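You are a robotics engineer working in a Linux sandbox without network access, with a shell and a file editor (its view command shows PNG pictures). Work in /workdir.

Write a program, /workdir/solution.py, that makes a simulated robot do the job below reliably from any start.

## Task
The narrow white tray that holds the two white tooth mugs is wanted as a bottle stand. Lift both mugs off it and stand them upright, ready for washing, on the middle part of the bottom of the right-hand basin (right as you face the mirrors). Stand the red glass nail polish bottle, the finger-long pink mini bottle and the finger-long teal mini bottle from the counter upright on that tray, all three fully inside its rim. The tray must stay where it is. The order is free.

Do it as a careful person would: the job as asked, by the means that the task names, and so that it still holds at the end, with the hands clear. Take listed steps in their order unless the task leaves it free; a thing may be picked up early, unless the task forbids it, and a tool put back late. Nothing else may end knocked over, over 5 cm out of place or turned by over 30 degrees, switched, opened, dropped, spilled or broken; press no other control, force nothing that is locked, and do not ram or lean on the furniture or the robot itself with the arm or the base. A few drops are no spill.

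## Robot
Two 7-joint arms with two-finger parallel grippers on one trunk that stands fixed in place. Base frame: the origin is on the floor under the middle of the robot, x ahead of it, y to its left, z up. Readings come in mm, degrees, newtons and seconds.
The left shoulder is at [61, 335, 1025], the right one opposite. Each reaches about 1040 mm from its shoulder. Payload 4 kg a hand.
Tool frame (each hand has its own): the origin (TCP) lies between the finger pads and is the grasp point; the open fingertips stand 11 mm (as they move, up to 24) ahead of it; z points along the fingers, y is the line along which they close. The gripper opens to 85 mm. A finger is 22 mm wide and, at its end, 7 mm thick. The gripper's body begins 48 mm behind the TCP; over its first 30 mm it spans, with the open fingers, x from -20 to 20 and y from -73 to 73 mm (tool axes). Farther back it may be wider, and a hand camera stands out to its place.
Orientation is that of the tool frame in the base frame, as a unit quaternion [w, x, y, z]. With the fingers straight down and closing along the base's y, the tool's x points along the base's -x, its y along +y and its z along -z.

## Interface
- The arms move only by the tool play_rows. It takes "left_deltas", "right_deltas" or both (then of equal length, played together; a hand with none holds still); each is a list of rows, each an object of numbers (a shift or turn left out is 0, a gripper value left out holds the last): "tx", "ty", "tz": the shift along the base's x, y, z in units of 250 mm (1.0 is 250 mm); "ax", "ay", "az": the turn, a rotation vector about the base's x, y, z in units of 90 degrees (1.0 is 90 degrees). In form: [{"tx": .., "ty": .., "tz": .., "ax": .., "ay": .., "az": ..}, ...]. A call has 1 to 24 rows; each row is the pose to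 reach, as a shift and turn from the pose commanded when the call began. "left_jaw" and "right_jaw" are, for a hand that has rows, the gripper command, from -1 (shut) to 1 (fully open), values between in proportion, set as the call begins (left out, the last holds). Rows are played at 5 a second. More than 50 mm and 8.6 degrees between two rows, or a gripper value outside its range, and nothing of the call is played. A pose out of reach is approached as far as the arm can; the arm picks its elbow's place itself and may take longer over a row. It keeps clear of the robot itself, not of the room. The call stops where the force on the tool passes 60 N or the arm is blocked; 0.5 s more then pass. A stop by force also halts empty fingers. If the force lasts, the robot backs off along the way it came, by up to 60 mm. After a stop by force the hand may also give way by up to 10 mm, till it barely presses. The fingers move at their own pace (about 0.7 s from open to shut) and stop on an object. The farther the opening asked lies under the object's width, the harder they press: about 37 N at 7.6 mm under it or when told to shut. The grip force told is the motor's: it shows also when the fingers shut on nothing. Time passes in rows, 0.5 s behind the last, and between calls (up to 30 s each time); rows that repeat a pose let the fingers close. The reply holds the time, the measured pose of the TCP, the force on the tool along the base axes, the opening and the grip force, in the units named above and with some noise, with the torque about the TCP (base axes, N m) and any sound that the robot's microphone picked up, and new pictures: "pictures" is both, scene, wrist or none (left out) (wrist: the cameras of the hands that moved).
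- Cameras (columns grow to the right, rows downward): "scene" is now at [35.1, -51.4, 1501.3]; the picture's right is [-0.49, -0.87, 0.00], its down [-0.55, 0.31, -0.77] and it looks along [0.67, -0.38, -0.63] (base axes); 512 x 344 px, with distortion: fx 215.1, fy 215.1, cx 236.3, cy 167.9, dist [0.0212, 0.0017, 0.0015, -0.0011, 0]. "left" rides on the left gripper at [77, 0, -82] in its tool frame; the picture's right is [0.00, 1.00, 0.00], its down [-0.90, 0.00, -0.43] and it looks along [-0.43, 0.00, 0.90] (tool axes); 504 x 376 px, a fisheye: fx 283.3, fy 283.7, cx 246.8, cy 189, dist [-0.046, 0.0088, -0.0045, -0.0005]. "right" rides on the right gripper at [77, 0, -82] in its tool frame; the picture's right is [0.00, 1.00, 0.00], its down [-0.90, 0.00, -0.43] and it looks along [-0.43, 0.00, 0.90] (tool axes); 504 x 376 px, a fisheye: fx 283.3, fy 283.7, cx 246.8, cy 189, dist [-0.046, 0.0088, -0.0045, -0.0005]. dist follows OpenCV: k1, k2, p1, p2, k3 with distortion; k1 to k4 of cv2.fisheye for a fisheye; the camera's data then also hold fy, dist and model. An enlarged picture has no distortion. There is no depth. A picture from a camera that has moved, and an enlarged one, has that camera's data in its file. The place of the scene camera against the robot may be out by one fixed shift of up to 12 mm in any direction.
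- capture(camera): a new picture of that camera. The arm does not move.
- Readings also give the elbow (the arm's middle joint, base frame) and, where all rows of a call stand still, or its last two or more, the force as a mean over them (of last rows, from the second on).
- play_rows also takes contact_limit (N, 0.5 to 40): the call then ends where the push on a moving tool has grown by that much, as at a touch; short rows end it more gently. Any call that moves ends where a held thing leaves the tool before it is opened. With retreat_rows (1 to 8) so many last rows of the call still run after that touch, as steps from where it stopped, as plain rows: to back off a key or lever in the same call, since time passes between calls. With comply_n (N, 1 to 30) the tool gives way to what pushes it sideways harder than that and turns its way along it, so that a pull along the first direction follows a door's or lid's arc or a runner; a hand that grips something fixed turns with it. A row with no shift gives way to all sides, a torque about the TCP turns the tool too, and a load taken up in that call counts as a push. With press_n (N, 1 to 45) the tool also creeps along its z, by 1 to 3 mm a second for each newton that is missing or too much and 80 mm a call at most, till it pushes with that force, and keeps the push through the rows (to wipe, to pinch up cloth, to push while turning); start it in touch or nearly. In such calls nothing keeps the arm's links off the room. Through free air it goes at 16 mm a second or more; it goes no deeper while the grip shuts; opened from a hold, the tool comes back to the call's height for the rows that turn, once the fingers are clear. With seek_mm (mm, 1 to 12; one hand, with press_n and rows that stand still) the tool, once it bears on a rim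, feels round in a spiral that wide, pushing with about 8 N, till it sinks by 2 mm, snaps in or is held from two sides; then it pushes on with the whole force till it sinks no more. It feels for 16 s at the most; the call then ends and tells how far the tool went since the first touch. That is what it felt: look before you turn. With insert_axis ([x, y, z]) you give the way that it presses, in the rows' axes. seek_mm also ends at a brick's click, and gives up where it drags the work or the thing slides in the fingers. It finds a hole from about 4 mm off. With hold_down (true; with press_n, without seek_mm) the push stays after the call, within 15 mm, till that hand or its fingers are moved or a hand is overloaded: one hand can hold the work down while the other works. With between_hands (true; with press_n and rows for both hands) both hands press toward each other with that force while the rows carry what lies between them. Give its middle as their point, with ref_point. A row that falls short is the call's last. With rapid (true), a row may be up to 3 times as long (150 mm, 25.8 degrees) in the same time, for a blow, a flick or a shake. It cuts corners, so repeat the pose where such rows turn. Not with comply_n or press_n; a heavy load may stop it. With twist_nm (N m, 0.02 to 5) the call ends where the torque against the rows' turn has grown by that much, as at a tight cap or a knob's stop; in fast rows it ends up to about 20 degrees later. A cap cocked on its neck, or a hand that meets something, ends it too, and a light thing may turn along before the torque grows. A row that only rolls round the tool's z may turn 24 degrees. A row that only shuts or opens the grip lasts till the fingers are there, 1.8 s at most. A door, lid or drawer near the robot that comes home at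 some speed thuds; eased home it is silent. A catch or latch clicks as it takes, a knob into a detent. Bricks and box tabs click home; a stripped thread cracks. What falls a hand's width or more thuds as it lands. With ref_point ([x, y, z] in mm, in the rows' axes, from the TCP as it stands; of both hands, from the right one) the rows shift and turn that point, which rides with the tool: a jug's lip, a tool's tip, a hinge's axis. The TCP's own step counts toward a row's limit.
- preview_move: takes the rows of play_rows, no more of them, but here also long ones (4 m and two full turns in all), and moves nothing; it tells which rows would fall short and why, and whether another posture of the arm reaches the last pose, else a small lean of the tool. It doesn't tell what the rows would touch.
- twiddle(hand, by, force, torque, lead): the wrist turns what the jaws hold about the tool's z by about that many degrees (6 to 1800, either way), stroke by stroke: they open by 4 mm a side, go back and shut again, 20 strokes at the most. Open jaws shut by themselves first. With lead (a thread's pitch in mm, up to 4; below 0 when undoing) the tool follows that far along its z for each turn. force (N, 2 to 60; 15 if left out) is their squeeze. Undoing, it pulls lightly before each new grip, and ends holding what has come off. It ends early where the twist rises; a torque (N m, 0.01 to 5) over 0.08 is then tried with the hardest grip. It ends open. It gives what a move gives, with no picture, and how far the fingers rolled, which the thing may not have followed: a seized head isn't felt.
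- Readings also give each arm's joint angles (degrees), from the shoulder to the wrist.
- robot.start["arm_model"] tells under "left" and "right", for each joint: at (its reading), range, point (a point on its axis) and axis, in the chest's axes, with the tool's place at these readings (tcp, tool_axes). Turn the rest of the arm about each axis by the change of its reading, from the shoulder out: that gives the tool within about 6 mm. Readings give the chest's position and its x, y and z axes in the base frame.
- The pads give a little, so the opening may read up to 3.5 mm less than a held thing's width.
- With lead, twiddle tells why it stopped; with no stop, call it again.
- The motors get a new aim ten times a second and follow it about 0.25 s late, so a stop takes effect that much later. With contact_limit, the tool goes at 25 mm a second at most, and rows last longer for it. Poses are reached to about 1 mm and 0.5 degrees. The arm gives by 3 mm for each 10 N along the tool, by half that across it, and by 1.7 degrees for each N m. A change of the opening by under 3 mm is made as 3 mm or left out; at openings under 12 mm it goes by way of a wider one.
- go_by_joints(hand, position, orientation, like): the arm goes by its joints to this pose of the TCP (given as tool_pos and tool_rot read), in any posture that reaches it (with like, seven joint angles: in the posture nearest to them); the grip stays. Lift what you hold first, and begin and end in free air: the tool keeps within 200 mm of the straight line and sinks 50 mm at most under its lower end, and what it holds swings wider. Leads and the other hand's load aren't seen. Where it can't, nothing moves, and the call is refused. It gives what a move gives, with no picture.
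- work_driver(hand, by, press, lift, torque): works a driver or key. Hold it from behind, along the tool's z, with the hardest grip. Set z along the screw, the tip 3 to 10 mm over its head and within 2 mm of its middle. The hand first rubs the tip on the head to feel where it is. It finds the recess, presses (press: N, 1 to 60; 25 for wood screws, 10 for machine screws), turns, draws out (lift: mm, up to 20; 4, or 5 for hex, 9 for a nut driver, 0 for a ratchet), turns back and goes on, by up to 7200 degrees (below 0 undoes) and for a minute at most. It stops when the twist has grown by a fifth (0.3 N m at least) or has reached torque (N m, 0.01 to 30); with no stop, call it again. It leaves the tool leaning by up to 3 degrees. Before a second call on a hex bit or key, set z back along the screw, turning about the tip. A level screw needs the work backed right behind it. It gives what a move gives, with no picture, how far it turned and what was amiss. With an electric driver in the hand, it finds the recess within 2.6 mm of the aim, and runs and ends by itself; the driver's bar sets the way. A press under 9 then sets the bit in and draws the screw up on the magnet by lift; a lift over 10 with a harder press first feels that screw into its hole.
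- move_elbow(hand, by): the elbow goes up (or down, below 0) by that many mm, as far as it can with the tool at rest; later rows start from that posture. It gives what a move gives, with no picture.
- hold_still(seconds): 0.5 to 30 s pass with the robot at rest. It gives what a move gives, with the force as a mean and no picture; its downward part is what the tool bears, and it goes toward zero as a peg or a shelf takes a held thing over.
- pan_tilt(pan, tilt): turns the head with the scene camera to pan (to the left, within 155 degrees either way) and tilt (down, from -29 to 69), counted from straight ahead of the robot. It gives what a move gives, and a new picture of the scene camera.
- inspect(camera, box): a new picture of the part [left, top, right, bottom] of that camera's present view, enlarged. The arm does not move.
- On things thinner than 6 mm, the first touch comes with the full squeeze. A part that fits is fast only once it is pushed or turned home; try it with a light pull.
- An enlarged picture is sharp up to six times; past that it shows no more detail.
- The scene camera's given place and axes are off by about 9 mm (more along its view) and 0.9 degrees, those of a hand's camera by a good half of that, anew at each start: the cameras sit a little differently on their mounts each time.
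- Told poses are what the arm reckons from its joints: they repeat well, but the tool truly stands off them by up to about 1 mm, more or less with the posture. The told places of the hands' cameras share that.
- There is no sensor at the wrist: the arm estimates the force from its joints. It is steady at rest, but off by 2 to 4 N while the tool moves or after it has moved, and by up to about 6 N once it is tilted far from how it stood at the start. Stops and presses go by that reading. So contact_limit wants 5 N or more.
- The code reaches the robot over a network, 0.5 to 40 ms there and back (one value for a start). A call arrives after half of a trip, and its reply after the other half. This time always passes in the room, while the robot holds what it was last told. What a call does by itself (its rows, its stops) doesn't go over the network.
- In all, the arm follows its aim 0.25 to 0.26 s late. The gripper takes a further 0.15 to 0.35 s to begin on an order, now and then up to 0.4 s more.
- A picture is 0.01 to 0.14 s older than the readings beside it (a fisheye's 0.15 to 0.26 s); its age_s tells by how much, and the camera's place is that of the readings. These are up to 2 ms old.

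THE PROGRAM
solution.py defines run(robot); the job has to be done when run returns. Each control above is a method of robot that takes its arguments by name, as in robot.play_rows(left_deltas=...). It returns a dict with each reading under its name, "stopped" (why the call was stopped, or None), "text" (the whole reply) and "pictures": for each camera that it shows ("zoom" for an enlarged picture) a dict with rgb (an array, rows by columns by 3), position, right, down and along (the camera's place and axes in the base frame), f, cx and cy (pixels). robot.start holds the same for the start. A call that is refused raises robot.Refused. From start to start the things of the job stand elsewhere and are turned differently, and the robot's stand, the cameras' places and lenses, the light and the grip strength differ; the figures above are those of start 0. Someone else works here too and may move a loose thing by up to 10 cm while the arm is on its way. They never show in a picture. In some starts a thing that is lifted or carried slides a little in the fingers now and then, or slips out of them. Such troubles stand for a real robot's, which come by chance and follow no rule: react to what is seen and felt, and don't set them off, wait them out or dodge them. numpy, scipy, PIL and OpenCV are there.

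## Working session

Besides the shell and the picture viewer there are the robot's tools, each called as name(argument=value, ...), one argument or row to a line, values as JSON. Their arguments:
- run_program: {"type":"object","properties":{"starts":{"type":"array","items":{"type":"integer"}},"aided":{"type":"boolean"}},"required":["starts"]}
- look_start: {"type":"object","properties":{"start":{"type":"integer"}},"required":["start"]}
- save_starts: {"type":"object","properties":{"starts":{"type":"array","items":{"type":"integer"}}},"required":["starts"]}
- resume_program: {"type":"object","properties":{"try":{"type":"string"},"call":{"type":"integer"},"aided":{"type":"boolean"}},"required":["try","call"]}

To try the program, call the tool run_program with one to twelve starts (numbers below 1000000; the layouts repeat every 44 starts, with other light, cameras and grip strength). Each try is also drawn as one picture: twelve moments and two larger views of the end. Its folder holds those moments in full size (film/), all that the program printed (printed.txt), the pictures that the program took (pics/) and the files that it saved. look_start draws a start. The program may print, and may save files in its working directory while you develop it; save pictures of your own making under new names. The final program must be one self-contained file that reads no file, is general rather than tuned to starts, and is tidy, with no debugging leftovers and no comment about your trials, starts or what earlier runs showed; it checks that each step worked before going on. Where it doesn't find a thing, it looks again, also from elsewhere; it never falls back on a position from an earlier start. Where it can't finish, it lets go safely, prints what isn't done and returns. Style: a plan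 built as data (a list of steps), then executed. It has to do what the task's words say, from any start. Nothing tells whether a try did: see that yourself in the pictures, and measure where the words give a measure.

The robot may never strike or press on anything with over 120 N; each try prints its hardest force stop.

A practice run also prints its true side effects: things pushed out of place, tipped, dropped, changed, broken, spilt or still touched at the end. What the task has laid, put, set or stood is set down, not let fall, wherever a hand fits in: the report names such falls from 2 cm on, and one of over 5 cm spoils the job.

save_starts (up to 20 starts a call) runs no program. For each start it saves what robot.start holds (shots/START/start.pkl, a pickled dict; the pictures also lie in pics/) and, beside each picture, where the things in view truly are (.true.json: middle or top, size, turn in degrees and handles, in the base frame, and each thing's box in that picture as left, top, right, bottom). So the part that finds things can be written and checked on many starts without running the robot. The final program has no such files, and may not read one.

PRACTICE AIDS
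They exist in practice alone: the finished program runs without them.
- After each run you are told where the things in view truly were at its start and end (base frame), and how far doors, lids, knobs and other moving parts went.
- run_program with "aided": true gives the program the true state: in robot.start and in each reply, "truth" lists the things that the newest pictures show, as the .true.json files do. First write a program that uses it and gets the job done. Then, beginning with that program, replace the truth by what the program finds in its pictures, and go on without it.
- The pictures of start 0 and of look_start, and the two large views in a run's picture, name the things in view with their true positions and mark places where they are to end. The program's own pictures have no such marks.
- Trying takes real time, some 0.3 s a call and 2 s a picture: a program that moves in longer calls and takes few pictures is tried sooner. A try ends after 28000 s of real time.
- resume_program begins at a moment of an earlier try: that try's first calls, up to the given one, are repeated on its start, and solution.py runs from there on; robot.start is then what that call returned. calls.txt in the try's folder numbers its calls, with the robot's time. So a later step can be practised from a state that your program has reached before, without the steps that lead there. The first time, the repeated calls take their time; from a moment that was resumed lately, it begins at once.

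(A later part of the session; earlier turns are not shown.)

```bash
cd /workdir && cat src/k_job.py; cat dbg.py
```

```text
# ---------------------------------------------------------------- doing the job

@dataclass(frozen=True)
class Sight:
    """A look by a hand camera at a point, from a distance, at a slant from the vertical and toward a heading."""
    point: tuple
    distance: float
    slant: float
    heading: float
    areas: tuple = ()

    def stops(self, linkage):
        stops = []
        for off_slant, off_heading, over in itertools.product((0, -10, 10), (0, -20, 20), (False, True)):
            slant, heading = self.slant + off_slant, self.heading + off_heading
            turn = tool_turn(heading, slant + 15, 180) if over else tool_turn(heading, slant - 15)
            eye = self.point - self.distance * tool_turn(heading, slant)[:, 2]
            extra = abs(off_slant) / 10 + abs(off_heading) / 20
            stops += [replace(stop, strain=stop.strain + extra)
                      for stop in stops_at(linkage, [Pose(eye - turn @ [77, 0, -82], turn)], ELBOW_SWINGS[::2])]
        return stops


BASIN_SIGHT = Sight((110, 20, 900), 470, 42, 0, (LEDGE, BOTTOM))
SIGHTS = (
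    BASIN_SIGHT,
    Sight((50, -450, 830), 400, 32, 15, (COUNTER,)),
    Sight((130, 90, 900), 400, 42, 42, (LEDGE, BOTTOM)),
    Sight((80, -450, 830), 380, 40, -25, (COUNTER,)),
    Sight((130, 40, 900), 420, 42, -42, (LEDGE, BOTTOM)),
    Sight((60, -430, 830), 380, 35, 55, (COUNTER,)),
    Sight((10, 0, 850), 400, 12, 0, (BOTTOM,)),
)
CAREFUL_PUSH, LIGHT_TOUCH = 14.0, 6.0                      # N


class Job:
    """The robot at work. Each kind of step of the plan is a method of the same name."""

    def __init__(self, robot):
        self.rig = Rig(robot)
        self.hands = {side: Hand(self.rig, side) for side in ("left", "right")}
        self.scene = Scene()
        self.tray_range = np.inf                           # from how far away the tray was measured

    @property
    def linkages(self):
        return [hand.linkage for hand in self.hands.values()]

    def other(self, hand):
        return next(each for each in self.hands.values() if each is not hand)

    # ---- getting about

    def park(self, hand):
        if not hand.parked:
            linkage = hand.linkage
            poses = [Pose(linkage.mount.place + about_z(heading) @ [380, 0, 125], tool_turn(heading + spin, 0))
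                     for heading in linkage.outward * np.array([50, 65, 80]) for spin in (0, 90, 180, 270)]
            hand.travel(stops_at(linkage, poses, ELBOW_SWINGS[::2]), self.scene, self.other(hand))
            hand.parked = True

    def travel(self, hand, goals):
        self.park(self.other(hand))
        hand.travel(goals, self.scene, self.other(hand))

    def go_to_see(self, sight):
        """Bring a hand's camera to a sight; a hand that is at work already is asked first."""
        options = []
        for hand in self.hands.values():
            router = Router(hand.linkage, self.scene, hand_balls(FULL_OPENING), [])
            if stops := router.in_the_open(sight.stops(hand.linkage)):
                effort = min(stop.strain for stop in stops) + hand.pose.gap(stops[0].pose)[0] / 400
                options.append((effort + 2 * hand.parked, hand.side, stops))
        for _, side, stops in sorted(options):
            hand = self.hands[side]
            try:
                self.travel(hand, stops)
            except NoWay:
                continue
            if hand.width < FULL_OPENING - 2:
                hand.set_opening(FULL_OPENING)
            hand.settle()
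            return hand
        return None

    # ---- looking

    def find_basin(self):
        picture, (pan, tilt) = self.rig.readings["pictures"]["scene"], self.rig.readings["head pan, tilt"]
        fits = []
        for more_pan, more_tilt in ((0, -12), (25, -8), (-25, -8), (55, -8), (-55, -8), (0, 0)):
            fits.append(find_vanity(View(picture, View.told_pose(picture))))
            if fits[-1][1] > 0.33:
                break
            picture = self.rig.call("pan_tilt", pan=pan + more_pan, tilt=tilt + more_tilt)["pictures"]["scene"]
        self.rig.room = max(fits, key=lambda fit: fit[1])[0]
        for heading in (0, 25, -25):
            if hand := self.go_to_see(replace(BASIN_SIGHT, heading=heading)):
                for each in self.hands.values():
                    each.calibrate()
                correction, quality = refit_basin(hand.look())
                if quality > 0.7:
                    self.rig.room = self.rig.room @ correction
                    return
        raise Trouble("the basin was not found")

    def look_closely(self, name, pose):
        """A thing's pose as seen from close by, or None if it isn't about there."""
        scene, shape = self.scene.moved(name, pose), SHAPES[name]
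        for heading, slant in ((30, 32), (-35, 40), (0, 52)):
            if hand := self.go_to_see(Sight(tuple(pose.apply(UP * shape.height / 2)), 270, slant, heading)):
                find = find_near(hand.look(box_round(pose, shape, 35)), scene, name, 16.0)
                if find.score > (1.2 if shape is MUG else 1.0):
                    return find.pose
                if find.in_sight > 0.8:
                    break
        return None

    def note(self, seen, name, pose):
        if pose is not None and is_vacant(seen, SHAPES[name], pose.apply(UP * SHAPES[name].height / 2)[None, :2])[0]:
            seen.things[name] = self.scene.things[name] = pose

    def search(self, views, names, seen, lying):
        """Add to seen whichever of these things show in these views; doubtful ones get a closer look."""
        for name in filter(self.scene.things.__contains__, names):
            finds = [find_near(view, self.scene, name) for tile, view in views if tile.holds(self.scene.things[name].place)]
            if finds and (find := max(finds, key=lambda find: find.score)).score > 1:
                self.note(seen, name, find.pose)
        for name in [name for name in names if name not in seen.things]:
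            finds = [find for tile, view in views for find in find_in(view, seen, SHAPES[name], tile, lying)
                     if find.score > 1]
            for find in sorted(finds, key=lambda find: -find.score - 0.3 * upright(find.pose))[:4]:
                if name not in seen.things and is_vacant(seen, find.shape, find.middle[None, :2])[0]:
                    self.note(seen, name, find.pose if find.beyond_doubt else self.look_closely(name, find.pose))

    def expected(self, name, area):
        alike = [pose for other, pose in self.scene.things.items() if SHAPES[other] is SHAPES[name]]
        return any(area.holds(pose.place) for pose in alike) if alike else area is (LEDGE if name in MUGS else COUNTER)

    def look_over(self, sight, seen, thorough):
        """Look for what is missing from seen: only where it is expected, or else everywhere and lying too."""
        wanted = {area: [name for name in SHAPES if name not in seen.things and (thorough or self.expected(name, area))]
                  for area in sight.areas}
        areas = [area for area in sight.areas if wanted[area] or (area is LEDGE and self.scene.tray is None)]
        if areas and (hand := self.go_to_see(sight)):
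            views = [(tile, hand.look(tile.corners(seen))) for area in areas for tile in area.tiles()]
            self.search(views, [name for name in SHAPES if any(name in wanted[area] for area in areas)], seen, thorough)
            if self.scene.tray is None:
                self.scene.tray = seen.tray = search_tray([each for each in views if each[0] in LEDGE.tiles()], seen)

    def survey(self):
        """Find all things anew, from more sides and in more places as long as one is missing."""
        seen = replace(self.scene, things={})
        for sight in SIGHTS[:2]:
            self.look_over(sight, seen, thorough=False)
        for name in [name for name in self.scene.things if name not in seen.things]:
            self.note(seen, name, self.look_closely(name, self.scene.things[name]))
        self.scene.things = dict(seen.things)
        for sight in SIGHTS:
            self.look_over(sight, seen, thorough=True)
        if self.scene.tray is not None and any(name in BOTTLES for name in self.things_at_tray()):
            self.look_at_tray()

    def plan(self):
        """The steps that are left. If none seems possible, look from close by, and at last pass the furniture closer."""
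        self.scene.slack = 0.0
        steps = make_plan(self.linkages, self.scene)
        left = [name for name in self.scene.things if not in_place(self.scene, name)]
        for slack in (0.0, 2.5, 5.0):
            if left and not steps:
                for name in left:
                    self.scene.things[name] = self.look_closely(name, self.scene.things[name]) or self.scene.things[name]
                self.scene.slack = slack
                steps = make_plan(self.linkages, self.scene)
        return steps

    def confirm(self, hand, name):
        """Check that a thing is about where it should be, unless it is hidden, and note its exact pose."""
        hand.settle()
        known = self.scene.things[name]
        find = find_near(hand.look(box_round(known, SHAPES[name], 30)), self.scene, name)
        if find.score > (1.1 if find.hidden else 0.7 if find.pose.gap(known)[0] < 4 else 0.9):
            self.scene.things[name] = find.pose
        elif not find.hidden:
            raise Trouble(f"the {name} isn't where it was expected")

    def check_around(self, hand, place):
        """Check on the things round a place; returns whether one of them stands otherwise than was thought."""
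        names = [name for name, pose in self.scene.things.items() if 10 < np.linalg.norm(pose.place - place) < 170]
        scene = self.scene.moved(hand.load.name, hand.pose @ hand.load.grip.held) if hand.load else self.scene
        view, changed = names and hand.look(), False
        for name in names:
            find = find_near(view, scene, name, 16.0)
            if find.score < 0.5 and find.in_sight > 0.75:
                raise Trouble(f"the {name} has been moved")
            if find.beyond_doubt and not find.hidden and find.pose.gap(scene.things[name])[0] > 7:
                self.scene.things[name], changed = find.pose, True
        return changed

    def things_at_tray(self):
        return [name for name, pose in self.scene.things.items() if tray_margin(self.scene.tray, pose.place) > -30]

    def look_at_tray(self, _step=None):
        """Measure the tray and what stands on it. Unless it has moved, its closest measurement holds."""
        scene, known, names = self.scene, self.scene.tray, self.things_at_tray()
        near = np.arange(-20, 21, 2.5)
        guesses = np.r_[known.place[:2], azimuth(known.turn[:, 0])] + grid(near, near, np.arange(-24, 25, 4))
        for distance, heading in itertools.product((290,) if names else (195, 240, 290), (0, 35, -35)):
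            if not (hand := self.go_to_see(Sight(tuple(known.place), distance, 38, heading))):
                continue
            view = hand.look(known.apply(grid([-95, 95], [-60, 60], [0, 70])))
            finds = {name: find for name in names if (find := find_near(view, scene, name, 16.0)).score > 0.85}
            scene.things.update({name: find.pose for name, find in finds.items()})
            tray, quality = find_tray(view, scene, guesses)
            if quality < 0.35:
                continue
            if distance > self.tray_range and np.less(known.gap(tray), (9, 4)).all():
                scene.things.update({name: find.pose.shifted(known.place - tray.place) for name, find in finds.items()})
            else:
                scene.tray, self.tray_range = tray, distance
            return
        scene.tray, self.tray_range = None, np.inf
        raise Trouble("the tray isn't where it was expected")

    # ---- taking

    def go_to_take(self, name, spot):
        """Go to where the best of the ways to bring a thing to a spot begins; returns its first visit."""
        for _, take, leave in itertools.islice(ways_to_bring(self.linkages, self.scene, name, spot), 20):
            hand, balls = self.hands[take.side], loaded_balls(SHAPES[name], take.grip)
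            if Router(hand.linkage, self.scene.moved(name), balls, [], take.grip.held).route(take.exit, leave.entries):
                try:
                    self.travel(hand, take.entries)
                    return take
                except NoWay:
                    continue
        raise Trouble(f"no hand can bring the {name} to its place")

    def approach(self, name, visit):
        """Bring the open fingers round a thing, looking on the way; returns False if it stands too far off for that."""
        hand, planned = self.hands[visit.side], self.scene.things[name]
        hand.set_opening(visit.grip.opening(taking=True))
        if self.check_around(hand, planned.place):
            return False
        for leg in (visit.empty_way[0], 0 * UP):
            self.confirm(hand, name)
            moved = self.scene.things[name].place - planned.place
            if np.linalg.norm(moved) > 7:
                return False
            hand.way_out.insert(0, hand.pose)
            hand.go(visit.tool.shifted(moved + leg), contact_limit=CAREFUL_PUSH)
        return True

    def take(self, step):
        name = step.name
        for again in range(4):
            visit = self.go_to_take(name, step.target(self.scene))
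            self.scene.failures.append(visit.tool)
            if self.approach(name, visit):
                break
            if not again:
                self.scene.failures.pop()
        else:
            raise Trouble(f"the {name} can't be got at")
        hand, grip = self.hands[visit.side], visit.grip
        hand.set_opening(0)
        off = hand.pose.inverse().apply(self.scene.things[name].place) - grip.held.place
        grip = replace(grip, held=grip.held.shifted(off * [1, 0, 1]))
        if abs(hand.width + 1.5 - grip.width) > 4 + 0.1 * grip.width or hand.width < 0.3 * grip.width:
            hand.set_opening(grip.opening(taking=True))
            raise Trouble(f"the fingers did not shut on the {name}")
        self.scene.failures.pop()
        self.scene = self.scene.moved(name)
        hand.take_up(name, grip)
        hand.way_out = [hand.pose.shifted(shift) for shift in visit.loaded_way]
        hand.back_out()

    # ---- leaving

    def go_to_leave(self, hand, spot):
        """Carry the load to just over a spot, watching how it sits; returns the visit and the pose it is to rest in."""
        hand.follow_load()
        for _ in range(4):
            site = Site([hand.linkage], self.scene, hand.load.name, spot, [hand.load.grip], False)
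            for visit in itertools.islice(site.options_from(hand.angles), 8):
                try:
                    self.travel(hand, visit.entries)
                    break
                except NoWay:
                    continue
            else:
                raise Trouble(f"the {hand.load.name} can't be set down there as it is held")
            resting = visit.tool @ visit.grip.held
            if hand.follow_load() or self.check_around(hand, spot.place):
                continue
            for leg in (visit.loaded_way[0], LIFT * UP):
                hand.way_out.insert(0, hand.pose)
                hand.go((resting @ hand.load.grip.held.inverse()).shifted(leg), contact_limit=CAREFUL_PUSH)
            if not hand.follow_load():
                return visit, resting
            hand.back_out()
        raise Trouble(f"the {hand.load.name} keeps sliding in the fingers")

    def put_down(self, hand, spot, most_early=LIFT):
        """Lower the load till it is felt to stand, no more than so many mm early; then let go and look."""
        visit, resting = self.go_to_leave(hand, spot)
        name, grip = hand.load.name, hand.load.grip
        tool = resting @ grip.held.inverse()
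        hand.way_out.insert(0, tool.shifted(LIFT * UP))
        hand.go(tool.shifted(LIFT * UP), contact_limit=CAREFUL_PUSH)
        for depth in (7, 16):
            if hand.glide(tool.shifted(-depth * UP), stride=2.5, contact_limit=LIGHT_TOUCH):
                break
        early = hand.pose.place[2] - tool.place[2]
        if early > most_early:
            raise Trouble(f"the {name} met something {early:.0f} mm above its place")
        hand.load, self.scene = None, self.scene.moved(name, spot)
        hand.way_out = [hand.pose.shifted(shift) for shift in visit.empty_way]
        hand.set_opening(grip.opening(taking=False))
        hand.back_out()
        self.confirm(hand, name)

    def leave(self, step):
        hand = next(hand for hand in self.hands.values() if hand.load)
        try:
            self.put_down(hand, step.target(self.scene), 6.5 if step.on_tray else LIFT)
        except Snagged:
            origin, tool = hand.load.origin, hand.load.origin @ hand.load.grip.held.inverse()
            self.put_down(hand, origin)
            self.scene.failures.append(tool)
            raise

    def empty_the_hands(self):
        """Set down whatever is held, on a free spot or where it came from, and get the hands into free air."""
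        for hand in self.hands.values():
            spots = RELAY_SPOTS + MUG_SPOTS + [hand.load.origin] if hand.load else []
            for spot in spots:
                try:
                    hand.back_out()
                    if hand.load and is_free(self.scene, hand.load.name, spot):
                        self.put_down(hand, spot)
                except Trouble as trouble:
                    print(trouble)
            if hand.load:
                above, opening = hand.pose, hand.load.grip.opening(taking=False)
                hand.glide(above.shifted((COUNTER_Z - above.place[2]) * UP), stride=5.0, contact_limit=LIGHT_TOUCH)
                hand.load, hand.way_out = None, [above]
                hand.set_opening(opening)
            hand.back_out()


def attempt(action):
    """Do something and tell what got in the way; returns whether nothing did."""
    try:
        action()
        return True
    except Trouble as trouble:
        print(trouble)
        return False


def run(robot):
    job = Job(robot)
    if attempt(job.find_basin):
        for _ in range(12):
            if attempt(job.survey):
                plan = job.plan()
                if not plan:
                    break
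                all(attempt(functools.partial(getattr(job, step.action), step)) for step in plan)
            attempt(job.empty_the_hands)
        for hand in job.hands.values():
            attempt(functools.partial(job.park, hand))
    undone = [name for name in SHAPES if not in_place(job.scene, name)]
    print("Not in place: " + ", ".join(undone) if undone else "Everything is in place.")


# ======================================================================== development harness
import pickle, time, traceback
np.set_printoptions(precision=1, suppress=True, linewidth=170)
_LOG, _T0, _REC, _DRAW, _TRUTH, _G = [], time.time(), [], [], [], globals()
_print = print
def log(*a):
    _LOG.append(f"[{len(_REC)}] " + " ".join(f"{x:.2f}" if isinstance(x, float) else str(x) for x in a))
    if _G.get("_ECHO"): _print(_LOG[-1])
def print(*a):
    log("PRINT", *a); _print(f"[{len(_REC)}]", *a)

class _Recorder:
    def __init__(s, robot): s.r, s.start, s.Refused = robot, robot.start, robot.Refused
    def __getattr__(s, name):
        def f(**k):
            try: reply = getattr(s.r, name)(**k)
            except s.r.Refused as e:
                _REC.append((name, k, str(e))); log("REFUSED", name, str(e)); raise
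            _REC.append((name, k, reply))
            if reply.get("stopped"): log("STOPPED", name, reply["stopped"][:110])
            if reply.get("pictures") and "truth" in reply:
                t = reply["truth"]; _TRUTH[:] = t["things"] if isinstance(t, dict) else t
            for line in reply["text"].splitlines():
                if "sound" in line.lower() or "heard" in line.lower(): log("SOUND", line[:120])
            return reply
        return f

def _wrap(owner, name, after):
    inner = owner[name] if isinstance(owner, dict) else getattr(owner, name)
    def outer(*a, **k):
        t = time.time(); r = inner(*a, **k); after(r, time.time() - t, *a, **k); return r
    if isinstance(owner, dict): owner[name] = outer
    else: setattr(owner, name, outer)

_TRUE_NAME = {"first mug": "tooth mug", "second mug": "tooth mug", "nail polish": "nail polish", "pink mini bottle": "mini body lotion bottle", "teal mini bottle": "mini shampoo bottle", "tray": "mug tray"}
def _true(name, middle):
    found = [(_JOB.rig.room.inverse().apply(t["centre"]), t) for t in _TRUTH if t["name"] == _TRUE_NAME[name] and "centre" in t]
    return min(found, key=lambda f: np.linalg.norm(f[0] - middle)) if found else (None, None)
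def _err(name, middle):
    p, t = _true(name, middle)
    return "" if t is None else f"ERR {middle - p} tilt{t.get('tilt')}"
def _desc(v):
    z, x = v.tool.turn[:, 2], v.tool.turn[:, 0]
    return f"{v.side} sur{v.grip.surcharge:.0f} t{polar(-z):.0f}{'u' if x[2] <= 0 else 'o'} h{azimuth(z) if polar(-z) > 1 else azimuth(-x):.0f} c{v.cost:.1f} at{v.tool.place} empty{v.empty_way.ravel().round().astype(int).tolist()} loaded{v.loaded_way.ravel().round().astype(int).tolist()}"
def _mark(view, find, tag):
    if _G.get("_ECHO"): _DRAW.append((len(_REC), tag, view.picture, view.pose, view.free.copy(), find, list(_TRUTH), _JOB.rig.room))
def _name(shape): return next(n for n, s in SHAPES.items() if s is shape)
def _f(tag):
    def after(r, dt, view, *a, **k):
        if r.score > 0.6 or len(a[2]) == 400:
            log(tag, _name(r.shape), r.pose.place, f"e{r.edges:.2f} c{r.colours:.2f} s{r.score:.2f}", _err(_name(r.shape), r.pose.apply(UP * r.shape.height / 2)))
            _mark(view, r, tag)
    return after
for _n, _t in (("find_standing", "stand"), ("find_lying", "lie")): _wrap(_G, _n, _f(_t))
def _near(r, dt, view, scene, name, *a):
    k = _true(name, r.middle)[0]; far = k is not None and np.linalg.norm((k - r.middle)[:2]) > 3.5
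    if r.in_sight < 0.6 or far: log(f"   in sight {r.in_sight:.2f} score {r.score:.2f} blended", _err(name, r.middle))
_wrap(_G, "find_near", _near)
def _tray(r, dt, view, *a):
    t = _true("tray", r[0].place)[1]
    log("tray", r[0].place, float(azimuth(r[0].turn[:, 0])), r[1], _err("tray", r[0].place + 2 * UP), "" if t is None else f"yaw {wrap(azimuth(_JOB.rig.room.turn @ r[0].turn[:, 0]) - t['yaw'] - 90, 180):.1f}")
    _mark(view, r[0], "tray")
_wrap(_G, "find_tray", _tray)
def _follow(r, dt, s, view):
    hand = next(h for h in _JOB.hands.values() if h.load); half = UP * hand.load.shape.height / 2
    lost = r is None; r = r or s.held
    d = r @ s.held.inverse(); p, t = _true(hand.load.name, (hand.pose @ r).apply(half)); text = ""
    if t: text = f"TRUE shift {hand.pose.inverse().apply(p) - s.held.apply(half)} tilt {t.get('tilt')} (est {polar((hand.pose @ r).turn[:, 2]):.1f})"
    log("held", hand.load.name, "LOST" if lost else "", f"n{len(s.points)} shift {r.apply(half) - s.held.apply(half)} swivel {to_vector(d.turn)[1]:.1f} q0 {s.scores(view, np.zeros((1, 3)), 2.0)[0]:.2f} w{hand.width}", text)
    _mark(view, (s.points, d), "held")
_wrap(Imprint, "follow", _follow)
def _imprint(r, dt, s, view, shape, held, down):
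    hand = next(h for h in _JOB.hands.values() if h.load); half = UP * shape.height / 2
    p, t = _true(hand.load.name, (hand.pose @ held).apply(half))
    log("imprint", len(s.points), "" if t is None else f"TRUE shift {hand.pose.inverse().apply(p) - held.apply(half)} tilt {t.get('tilt')}")
    _mark(view, (s.points, flat_pose(0, 0)), "held")
_wrap(Imprint, "__init__", _imprint)
_wrap(_G, "find_vanity", lambda r, dt, *a: log("vanity", r[0].place, float(azimuth(r[0].turn[:, 0])), r[1]))
_wrap(_G, "refit_basin", lambda r, dt, view: (log("refit", r[0].place, float(azimuth(r[0].turn[:, 0])), r[1]), _mark(view, r[0], "basin")))
_wrap(_G, "camera_error", lambda r, dt, *a: log("camera", r.place))
_wrap(_G, "make_plan", lambda r, dt, *a: log("PLAN", f"{dt:.0f}s", [(s.name[:6], *s.spot.place[:2].round().tolist()) for s in r if s.action == "leave"]))
_wrap(Router, "route", lambda r, dt, s, *a: (r is None or dt > 1.5 or len(r) > 2) and log("route", s.linkage.side, f"{dt:.1f}s", r and [x.pose.place.round().tolist() for x in r]))
_wrap(Hand, "swing", lambda r, dt, s, stop, *a: np.abs(stop.angles - s.angles).max() > 12 and log("posture off", stop.angles.round(), s.angles.round()))
_wrap(Hand, "set_opening", lambda r, dt, s, w: w < 80 and log("opening", float(w), "->", s.width, "F", s.reading("ft_force"), s.pose.place))
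_wrap(Hand, "glide", lambda r, dt, s, p, **k: (r or k.get("stride")) and log("glide", (r or "")[:25], s.pose.place - p.place, "F", s.reading("ft_force"), s.angles.round()))
_wrap(Job, "__init__", lambda r, dt, s, robot: _G.__setitem__("_JOB", s))
def _room(r, dt, s):
    t = [t for t in _TRUTH if t["name"] == "far basin"]
    log("room", s.rig.room.place, float(azimuth(s.rig.room.turn[:, 0])), f"TRUE at {s.rig.room.inverse().apply(t[0]['top'])} yaw {t[0]['yaw']}" if t else "")
_wrap(Job, "find_basin", _room)
_wrap(Job, "survey", lambda r, dt, s: log("SURVEY", f"{dt:.0f}s", {n[:6]: p.place.round().tolist() + [round(polar(p.turn[:, 2]))] for n, p in s.scene.things.items()}))
_wrap(Job, "go_to_take", lambda r, dt, s, name, spot: log("TAKE", name, _desc(r)))
_wrap(Job, "go_to_leave", lambda r, dt, s, hand, spot: log("LEAVE", hand.load.name, spot.place, _desc(r[0])))
_run = run
def _resumed(robot):
    if all(c in robot.start.get("pictures", {}) for c in ("left", "right", "scene")): return
    s = dict(robot.play_rows(left_deltas=[{"tz": 0.0}] * 5, right_deltas=[{"tz": 0.0}] * 5, left_jaw=1, right_jaw=1)); s.update(robot.hold_still(seconds=1))
    s["pictures"] = {c: robot.capture(camera=c)["pictures"][c] for c in ("left", "right", "scene")}
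    return {**robot.start, **s}
def run(robot):
    recorder = _Recorder(robot); recorder.start = _resumed(robot) or robot.start
    try: _run(recorder)
    except Exception:
        if _G.get("_ECHO"): raise
        print(traceback.format_exc())
    if _G.get("_ECHO"): return
    _print(f"calls {len(_REC)} real {time.time() - _T0:.0f}s")
    open("log.txt", "w").write("\n".join(_LOG) + "\n")
    pickle.dump((recorder.start, _REC), open("rec.pkl", "wb"))
```

```bash
cd /workdir && export OMP_NUM_THREADS=1 OPENBLAS_NUM_THREADS=1 && cat lg.py holds.py sf.py state.py fallen.py regress2.py | head -200; python lg.py 025_start39 0 140 | cut -c1-260
```

```text
"""python lg.py RUN [from] [to] [regex]: the log without weak or far-off finds"""
import sys,re
lo=int(sys.argv[2]) if len(sys.argv)>2 else 0;hi=int(sys.argv[3]) if len(sys.argv)>3 else 10**6
pat=sys.argv[4] if len(sys.argv)>4 else '.'
L=open('runs/'+sys.argv[1]+'/log.txt').read().splitlines()
for k,l in enumerate(L):
    m=re.match(r'\[(\d+)\]',l)
    if not m or not lo<=int(m[1])<=hi or not re.search(pat,l): continue
    s=re.search(r' s(\d\.\d+)',l)
    if s and float(s[1])<1 and not (k+1<len(L) and 'PRINT' in L[k+1]): continue
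    if re.search(r'\] (opening [1-9]|STOPPED play_rows.*as much as)',l): continue
    l=re.sub(r' +',' ',l).replace('[ ','[').replace(' ]',']').replace(' mini bottle','').replace('first mug','mug').replace('nail polish','polish').replace('. ',' ').replace('.]',']').replace(' tilt0','')
    print(l[:200])
"""python holds.py RUN...: replay; dump finds.pkl and holds.pkl (in-hand pictures with truth)"""
import sys,types,pickle,os,numpy as np
from replay import Fake,End
for run in sys.argv[1:]:
    if os.path.exists(run+'/holds.pkl'): continue
    m=types.ModuleType('sol');sys.modules['sol']=m;G=m.__dict__
    exec(compile(open(run+'/solution.py').read(),'sol','exec'),G);G['_ECHO']=True;G['_print']=lambda *a:None
    H=[];old=G['Hand'].view_load
    def look(s):
        v=old(s);L=s.load;half=G['UP']*L.shape.height/2
        if L.imprint is None: H.append(dict(run=run[5:],name=L.name,held=(L.grip.held.place,L.grip.held.turn),sur=L.grip.surcharge,views=[]))
        p,t=G['_true'](L.name,(s.pose@L.grip.held).apply(half))
        H[-1]['views'].append(dict(i=len(G['_REC']),pic=v.picture,pose=(v.pose.place,v.pose.turn),free=v.free.astype(np.float16),tool=(s.pose.place,s.pose.turn),width=s.width,true=None if t is None else s.pose.inverse().apply(p),t=t,room=G['_JOB'].rig.room.turn))
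        return v
    G['Hand'].view_load=look
    try: G['run'](Fake(run,10**6))
    except End: pass
    pickle.dump(H,open(run+'/holds.pkl','wb'));out=[]
    for i,tag,pic,pose,free,f,truth,room in G['_DRAW']:
        d=dict(i=i,tag=tag,pic=pic,pose=(pose.place,pose.turn),free=free,truth=truth,room=(room.place,room.turn))
        if tag=='held': d.update(name=tag,points=f[0],fit=(f[1].place,f[1].turn))
        elif hasattr(f,'shape'): d.update(name=G['_name'](f.shape),fit=(f.pose.place,f.pose.turn),e=f.edges,c=f.colours)
        else: d.update(name=tag,fit=(f.place,f.turn))
        out.append(d)
    pickle.dump(out,open(run+'/finds.pkl','wb'))
"""python sf.py RUN:i,j[:name] ...: overlays of the fit (green) and the truth (red)"""
from showf import *
TN={"first mug":"tooth mug","nail polish":"nail polish","pink mini bottle":"mini body lotion bottle","teal mini bottle":"mini shampoo bottle"}
ims=[]
for a in sys.argv[1:]:
    run,ii,*name=a.split(':');ii=list(map(int,ii.split(',')))
    for d in pickle.load(open('runs/'+run+'/finds.pkl','rb')):
        if d['i'] in ii and (not name or d['name'].startswith(name[0])):
            im=overlay(d)
            if d['tag']=='stand':
                ts=[Pose(*d['room']).inverse().apply(t['centre']) for t in d['truth'] if t['name']==TN[d['name']]]
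                if ts:
                    t=min(ts,key=lambda p:np.linalg.norm(p[:2]-d['fit'][0][:2]));overlay(d,flat_pose(t[0],t[1],z=d['fit'][0][2]),(255,0,0),im)
            ims.append(im)
mont(ims,'v/a.png',3)
"""python state.py RUN N: replay up to call N and dump the job's state; load(RUN,N) rebuilds it with the current source"""
import sys,types,pickle,os,numpy as np
def dump(run,n):
    from replay import Fake,End
    m=types.ModuleType('sol');sys.modules['sol']=m;G=m.__dict__
    exec(compile(open('runs/'+run+'/solution.py').read(),'sol','exec'),G);G['_ECHO']=True;G['_print']=lambda *a:None
    try: G['run'](Fake('runs/'+run,n))
    except End: pass
    J=G['_JOB'];P=lambda p:None if p is None else (p.place,p.turn)
    loads={s:(h.load.name,P(h.load.grip.held),h.load.grip.width,h.load.grip.play,h.load.grip.surcharge,P(h.load.origin)) for s,h in J.hands.items() if h.load}
    pickle.dump(dict(things={k:P(p) for k,p in J.scene.things.items()},tray=P(J.scene.tray),fail=[P(p) for p in J.scene.failures],room=P(J.rig.room),
        readings=J.rig.readings,cams={s:P(h.camera) for s,h in J.hands.items()},loads=loads),open(f'runs/{run}/state{n}.pkl','wb'))
def load(G,run,n):
    f=f'runs/{run}/state{n}.pkl'
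    if not os.path.exists(f): dump(run,n)
    d=pickle.load(open(f,'rb'));P=lambda p:None if p is None else G['Pose'](*p)
    J=G['Job'].__new__(G['Job']);J.rig=G['Rig'].__new__(G['Rig']);J.rig.readings=d['readings'];J.rig.room=P(d['room']);J.hands={}
    for s in ('left','right'):
        h=J.hands[s]=G['Hand'].__new__(G['Hand']);h.rig,h.side,h.load,h.parked,h.way_out,h.camera=J.rig,s,None,False,[],P(d['cams'][s])
        if s in d['loads']: l=d['loads'][s];h.load=G['Load'](l[0],G['Grip'](P(l[1]),*l[2:5]),P(l[5]))
    J.scene=G['Scene']({k:P(p) for k,p in d['things'].items()},P(d['tray']),[P(p) for p in d['fail']]);return J
if __name__=='__main__': dump(sys.argv[1],int(sys.argv[2]))
"""python fallen.py SEED N: how often a fallen thing gets a plan"""
from lay import *
rng=np.random.default_rng(int(sys.argv[1]))
def lying(sc,name,area):
    sh=SHAPES[name]
    for _ in range(2000):
        m=rng.uniform(area.low,area.high);ax=about_z(rng.uniform(0,360))[:,0]
        z=support(sc,m[None])[0];p=axis_pose(np.r_[m,z+sh.lying_height]-ax*sh.height/2,ax)
        b=thing_balls(sh,p)
        if (to_furniture(b[:,:3]+np.float32([0,0,5]))-b[:,3]).min()>0 and is_free(sc,name,p,0.5): return p
for k in range(int(sys.argv[2])):
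    n=int(rng.integers(44));sc,L=layout(n)
    name=['first mug','pink mini bottle','nail polish','pink mini bottle','nail polish'][k%5]
    area=[Area((-70,-160),(100,160)),COUNTER][k%5>2]
    sc=sc.moved('second mug',MUG_SPOTS[0]) if (k%5 or rng.random()<.5) else sc
    if k%5: sc=sc.moved('first mug',MUG_SPOTS[1])
    p=lying(sc,name,area);sc=sc.moved(name,p);t=time.time();res='NONE'
    for slack in (0,2.5,5):
        sc.slack=slack
        if name in MUGS: goals=[Step('leave',name,s) for s in MUG_SPOTS if is_free(sc,name,s)]
        else: goals=[Step('leave',name,slot_pose(SHAPES[name],(0,0)),True)]
        c,steps=steps_for(L,sc,name,goals)
        if steps: res=f'slack {slack} cost {c:.0f} via {[s.spot.place.round().tolist() for s in steps[1::2]]}';break
    if res=='NONE':
        S=Site(L,sc,name,p,grips_for(SHAPES[name],p),True);b=thing_balls(SHAPES[name],p)
        res+=f" bound {S.least_bound():.0f} cost {S.least_cost():.0f} near {[(k[:5],round(float((to_thing(b[:,:3],SHAPES[k],q)-b[:,3]).min()))) for k,q in sc.moved(name).things.items() if np.linalg.norm(q.place-p.place)<140]}"
    print(n,name[:5],p.apply(UP*SHAPES[name].height/2).round(),round(float(azimuth(p.turn[:,2]))),res,f'{time.time()-t:.0f}s',flush=True)
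"""refit the recorded close finds near the truth, with the towel masked anew"""
from dev import *
TN={"first mug":"tooth mug","nail polish":"nail polish","pink mini bottle":"mini body lotion bottle","teal mini bottle":"mini shampoo bottle"}
rng=np.random.default_rng(0);n=0
for run in sys.argv[1:]:
    for d in pickle.load(open(run+'/finds.pkl','rb')):
        if d['tag']!='stand': continue
        sh=SHAPES[d['name']];room=Pose(*d['room']).inverse();v=View(d['pic'],Pose(*d['pose']));v.free=np.where(towel_mask(v),0,d['free']);fit=d['fit'][0]
        ts=[room.apply(t['centre']) for t in d['truth'] if t['name']==TN[d['name']] and t.get('tilt',0)<10]
        if not ts: continue
        t=min(ts,key=lambda p:np.linalg.norm(p[:2]-fit[:2]));dist=np.linalg.norm(v.pose.place-fit)
        if dist>300 or np.linalg.norm(t[:2]-fit[:2])>55 or (d['free']==0).mean()>0 and False: continue
        c=t[:2]+rng.normal(0,3,2);n+=1
        f=find_standing(v,Scene(),sh,c+Area((-24,-24),(24,24)).places(2.5),2.5,0.6)
        p=np.r_[c,f.pose.place[2]];sight=Facing(v,sh,p[None],UP[None]).share_seen()[0]
        e=np.linalg.norm(f.pose.place[:2]-t[:2])
        if e>4 or f.score<1.1:
            print(run[5:],d['i'],d['name'][:6],f'd{dist:.0f} err{e:.1f} e{f.edges:.2f} c{f.colours:.2f} s{f.score:.2f} sight{sight:.2f} (was e{d["e"]:.2f} c{d["c"]:.2f})',f.pose.place.round())
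print(n)
[0] vanity [608.6 -171 0] -0.31 0.56
[4] camera [1.3 4.3 4.3]
[5] camera [-4.4 -0.5 -10.9]
[6] refit [2.8 5.3 0] 0.52 0.98
[6] room [611.5 -165.7 0] 0.21 TRUE at [0.5 0.7 827] yaw 180.0
[11] stand mug [193.1 135.1 929] e0.84 c0.83 s2.34 ERR [-0.9 1.1 -0.5]
[11] stand mug [194.7 201.9 929] e0.76 c0.83 s2.12 ERR [-1.5 0.9 -0.5]
[11] tray [195.9 166.3 929] -91.20 0.57 ERR [0.8 0.3 0] yaw 0.0
[17] stand polish [89.3 -530.4 813] e0.68 c0.83 s1.76 ERR [-1.3 1.2 0]
[17] stand polish [89.2 -530.4 813] e0.67 c0.82 s1.75 ERR [-1.4 1.2 0]
[17] stand pink [-29.5 -328.7 813] e0.68 c0.80 s1.75 ERR [-0.8 0.5 0]
[17] stand teal [87.1 -376.4 813] e0.66 c0.92 s1.81 ERR [-0 1.2 0]
[17] stand teal [86.6 -376.7 813] e0.68 c0.89 s1.82 ERR [-0.5 0.9 0]
[17] SURVEY 22s {'first ': [193.0, 135.0, 929.0, 0], 'second': [195.0, 202.0, 929.0, 0], 'nail p': [89.0, -530.0, 813.0, 0], 'pink m': [-30.0, -329.0, 813.0, 0], 'teal m': [87.0, -377.0, 813.0, 0]}
[17] PLAN 35s [('first ', 30.0, -108.0), ('second', -26.0, -45.0), ('nail p', -43.0, 7.0), ('pink m', 46.0, 10.0), ('teal m', 0.0, -10.0)]
[19] TAKE mug right sur4 t27u h5 c4.5 at[189.4 109.5 1001.8] empty[-30, -3, 58, -59, -5, 116] loaded[0, 0, 22, -104, -9, 90]
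[21] stand mug [194.5 200 929] e0.61 c0.92 s1.70 ERR [-1.7 -0.9 -0.5]
[23] stand mug [193.4 134.3 929] e0.72 c0.93 s1.99 ERR [-0.6 0.3 -0.5]
[26] stand mug [193.4 134.3 929] e0.69 c0.93 s1.91 ERR [-0.6 0.3 -0.5]
[28] opening 0.00 -> 8.60 F [3.2 1.2 1.4] [189.9 108.5 1001.6]
[30] imprint 351 TRUE shift [-0.7 -1.9 -0.3] tilt 1
[34] held mug n351 shift [0 0 0] swivel 0.0 q0 0.55 w8.3 TRUE shift [-1.2 -1.9 0.4] tilt 1 (est 0.2)
[38] held mug n351 shift [0 0 0] swivel 0.0 q0 0.46 w8.3 TRUE shift [-0.8 -0.7 -0.3] tilt 0 (est 0.3)
[42] held mug n351 shift [0 0 0] swivel 0.0 q0 0.53 w8.3 TRUE shift [-1.4 -0.3 0.1] tilt 1 (est 0.5)
[42] LEAVE mug [30 -108 827] right sur4 t27u h-85 c2.4 at[4.4 -104.3 899.6] empty[-3, 30, 58, -5, 59, 116] loaded[0, 0, 60, 0, 0, 130]
[45] glide stopped in row 12 (right [0.2 0 6.3] F [1.2 1.4 1] [20 46 0 72 27 72 59]
[50] stand mug [29.1 -107 827] e0.64 c0.93 s1.79 ERR [-1 1.4 0.5]
[53] TAKE second mug left sur0 t46u h-40 c7.6 at[194.7 201.9 981] empty[-47, 40, 20, -95, 80, 40] loaded[0, 0, 22, -122, 26, 72]
[56] stand mug [212.9 181 929] e0.56 c0.93 s1.57 ERR [16.7 -20 -0.5]
[56] stand mug [214.3 179.5 929] e0.56 c0.93 s1.57 ERR [18.1 -21.5 -0.5]
[56] in sight 1.00 score 1.57 blended ERR [18.1 -21.5 -0.5]
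[57] TAKE second mug left sur0 t38o h-10 c7.8 at[214.3 179.5 981] empty[-59, 10, 26, -118, 21, 51] loaded[0, 0, 22, -122, -26, 72]
[60] stand mug [194.5 200.8 929] e0.53 c0.91 s1.47 ERR [-1.7 -0.2 -0.5]
[60] stand mug [194.6 200.7 929] e0.53 c0.91 s1.47 ERR [-1.7 -0.3 -0.5]
[61] TAKE second mug left sur0 t46u h-40 c7.6 at[194.6 200.7 981] empty[-47, 40, 20, -95, 80, 40] loaded[0, 0, 22, -122, 26, 72]
[64] stand mug [219 174.7 929] e0.57 c0.93 s1.57 ERR [22.7 -26.3 -0.5]
[64] stand mug [222.5 177 929] e0.51 c0.93 s1.43 ERR [26.2 -24 -0.5]
[64] in sight 1.00 score 1.43 blended ERR [26.2 -24 -0.5]
[67] TAKE second mug right sur0 t38u h10 c6.2 at[222.5 177 981] empty[-59, -10, 26, -118, -21, 51] loaded[0, 0, 22, -113, -20, 71]
[70] stand mug [194 200.9 929] e0.61 c0.93 s1.70 ERR [-2.2 -0.1 -0.5]
[70] PRINT the second mug can't be got at
[78] stand mug [29.6 -106.8 827] e0.72 c0.93 s1.99 ERR [-0.5 1.7 0.5]
[78] stand mug [194.8 201.9 929] e0.74 c0.93 s2.05 ERR [-1.5 1 -0.5]
[84] stand polish [89.5 -530.7 813] e0.65 c0.87 s1.75 ERR [-1.1 1 0]
[84] stand polish [89.7 -530.7 813] e0.67 c0.86 s1.77 ERR [-0.9 1 0]
[84] stand pink [-29.1 -328.8 813] e0.69 c0.85 s1.80 ERR [-0.4 0.5 0]
[84] stand teal [86.6 -377.2 813] e0.70 c0.88 s1.84 ERR [-0.6 0.5 0]
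[84] stand teal [86.8 -377.1 813] e0.69 c0.90 s1.84 ERR [-0.3 0.6 0]
[84] SURVEY 14s {'first ': [29.0, -107.0, 827.0, 0], 'second': [194.0, 201.0, 929.0, 0], 'nail p': [90.0, -531.0, 813.0, 0], 'pink m': [-29.0, -329.0, 813.0, 0], 'teal m': [87.0, -377.0, 813.0, 0]}
[84] PLAN 9s [('second', -26.0, -45.0), ('nail p', -43.0, 7.0), ('pink m', 46.0, 10.0), ('teal m', 0.0, -10.0)]
[86] TAKE second mug left sur0 t46o h-40 c8.0 at[194.2 201.4 981] empty[-47, 40, 20, -95, 80, 40] loaded[0, 0, 22, -122, 26, 72]
[89] stand mug [194.5 200.5 929] e0.66 c0.93 s1.82 ERR [-1.8 -0.4 -0.5]
[92] stand mug [195.3 200 929] e0.61 c0.88 s1.69 ERR [-1 -1 -0.5]
[92] in sight 0.00 score 1.69 blended ERR [-1.1 -0.9 -0.5]
[94] opening 0.00 -> 56.20 F [-0.7 -0.9 2.2] [195.1 200.3 981.2]
[96] imprint 350 TRUE shift [0.6 -1.1 -0.1] tilt 0
[100] held second mug n350 shift [0 0 0] swivel 0.0 q0 0.64 w56.2 TRUE shift [0.7 -0.9 0.6] tilt 0 (est 0.5)
[103] held second mug n350 shift [0 0 0] swivel 0.0 q0 0.66 w56.2 TRUE shift [-0.6 -0.6 0.2] tilt 0 (est 0.1)
[104] stand mug [29.2 -105.6 827] e0.53 c0.93 s1.48 ERR [-0.9 2.8 0.5]
[108] held second mug n350 shift [0 0 0] swivel 0.0 q0 0.69 w56.2 TRUE shift [-0.5 -0.7 -0.5] tilt 1 (est 0.4)
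[108] LEAVE second mug [-26 -45 827] left sur0 t46o h-110 c7.2 at[-26 -45 879.2] empty[21, 58, 20, 42, 116, 40] loaded[0, 0, 22, 41, 112, 60]
[111] glide stopped in row 12 (left h [0.1 -0.2 6.2] F [0.1 0.6 2.1] [23 69 -22 40 -28 66 91]
[116] stand mug [-26.3 -44.1 827] e0.64 c0.93 s1.79 ERR [-0.7 1.1 0.5]
[121] tray [194.9 165 929] -93.18 0.68 ERR [-0.2 -1 0] yaw -2.0
[124] TAKE polish right sur0 t46u h0 c0.6 at[89.5 -530.6 878] empty[-47, 0, 45, -94, 0, 90] loaded[0, 0, 22, -90, 0, 109]
[126] stand teal [87 -378 813] e0.64 c0.93 s1.78 ERR [-0.2 -0.4 0]
[128] stand polish [88.9 -531.1 813] e0.64 c0.96 s1.80 ERR [-1.7 0.5 0]
[131] stand polish [87.6 -531 813] e0.69 c0.95 s1.89 ERR [-3 0.7 0]
[133] opening 0.00 -> 14.40 F [3.4 0.3 1.7] [88.6 -530.8 878]
[135] imprint 341 TRUE shift [-1.3 -0.8 1.4] tilt 0
[139] held polish n341 shift [0 0 0] swivel 0.0 q0 0.61 w14.4 TRUE shift [-2 -0.7 1.2] tilt 0 (est 0.4)
[139] route right 0.9s [[-20.0, -300.0, 1050.0], [-20.0, 0.0, 1050.0], [143.0, 142.0, 1103.0]]
```

```bash
cd /workdir && export OMP_NUM_THREADS=1 OPENBLAS_NUM_THREADS=1 && python holds.py runs/025_start39; python sf.py 025_start39:56,60,64; cat showf.py dev.py; ls runs | tail -80 | tr '\n' ' '
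```

```text
from dev import *
def overlay(d,fit=None,col=(0,255,0),im=None):
    v=View(d['pic'],Pose(*d['pose']));p=fit or Pose(*d['fit']);v.free=d['free']
    if im is None:
        im=v.rgb.copy();m=d['free']<5000;im[m]=im[m]*0.85+np.array([0,0,35]);im=im.clip(0,255).astype(np.uint8)
    if d['tag']=='tray': pts=tray_outline()[0]@p.turn.T+p.place*[1,1,0]
    elif d['tag']=='basin': pts=p.apply(basin_outline(10)[0])
    elif d['tag']=='held': pts=p.apply(d['points'])
    else:
        o=Facing(v,SHAPES[d['name']],p.place[None],p.turn[None,:,2]).outline();loc=v.local(o[0]);pts=o[0][(o[2]*v.sees(v.lens(loc),loc))>0.2]
    draw(v,pts,col,im);cv2.putText(im,f"{d['i']} {d['tag']}",(5,20),0,0.6,(255,255,0),2);return im
if __name__=='__main__':
    F=pickle.load(open(sys.argv[1]+'/finds.pkl','rb'));idx=list(map(int,sys.argv[2:]))
    mont([overlay(d) for d in F if d['i'] in idx],'v/a.png',3)
import os,glob,pickle,sys,time,json
import numpy as np
np.set_printoptions(precision=2,suppress=True,linewidth=170)
exec(''.join(open(f).read() for f in sorted(glob.glob('/workdir/src/[a-y]_*.py'))))
import truth
from mont import mont
def tpose(s,h):
    q=s[h+'_tool_rot'];return Pose(np.array(s[h+'_tool_pos']),Rotation.from_quat([*q[1:],q[0]]).as_matrix())
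def start(n): return pickle.load(open(f'/workdir/shots/{n}/start.pkl','rb'))
def true_room(n):
    o,R,a=truth.frame(truth.things(n));return Pose(o,R)
def draw(view,pts,col=(0,255,0),im=None,k=1):
    if im is None: im=cv2.resize(view.rgb.astype(np.uint8),None,fx=k,fy=k,interpolation=cv2.INTER_CUBIC)
    for p in view.project(np.reshape(pts,(-1,3))): cv2.circle(im,(int(round((p[0]+.5)*k-.5)),int(round((p[1]+.5)*k-.5))),1,col,-1)
    return im
def runviews(run,err=None,i0=0):
    d=pickle.load(open(run+'/data.pkl','rb'));room=flat_pose(d['o'][0],d['o'][1],d['yaw'])
    p=d['pics'][i0];h=p['cam']
    if err is None:
        err,q=camera_error(View(p,tpose(p['state'],h).inverse()@View.told_pose(p)),p['state'][h+'_gripper_width']);print('cal',err.place,to_vector(err.turn),q)
    return [View(p,room.inverse()@View.told_pose(p)@(err if p['cam']==h else flat_pose(0,0))) for p in d['pics']],d,room
002_start1 005_start0 006_start13 007_start37 008_start14 009_start2 010_start2 011_start18 012_start0 013_start0 014_start0 015_start0 015_start1 016_start1 016_start2 016_start3 016_start4 016_start5 016_start6 017_start10 017_start11 017_start12 017_start13 017_start14 017_start7 017_start8 017_start9 018_start10 018_start13 018_start14 018_start9 019_start13 019_start15 019_start16 019_start17 019_start18 019_start19 019_start20 019_start21 020_start13 020_start22 020_start23 020_start24 020_start25 020_start26 020_start27 020_start28 021_start24 021_start29 021_start30 021_start31 021_start32 021_start33 021_start34 021_start35 022_start10 023_start24 024_start10 025_start32 025_start36 025_start37 025_start38 025_start39 025_start40 025_start41 025_start42 025_start43 
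```

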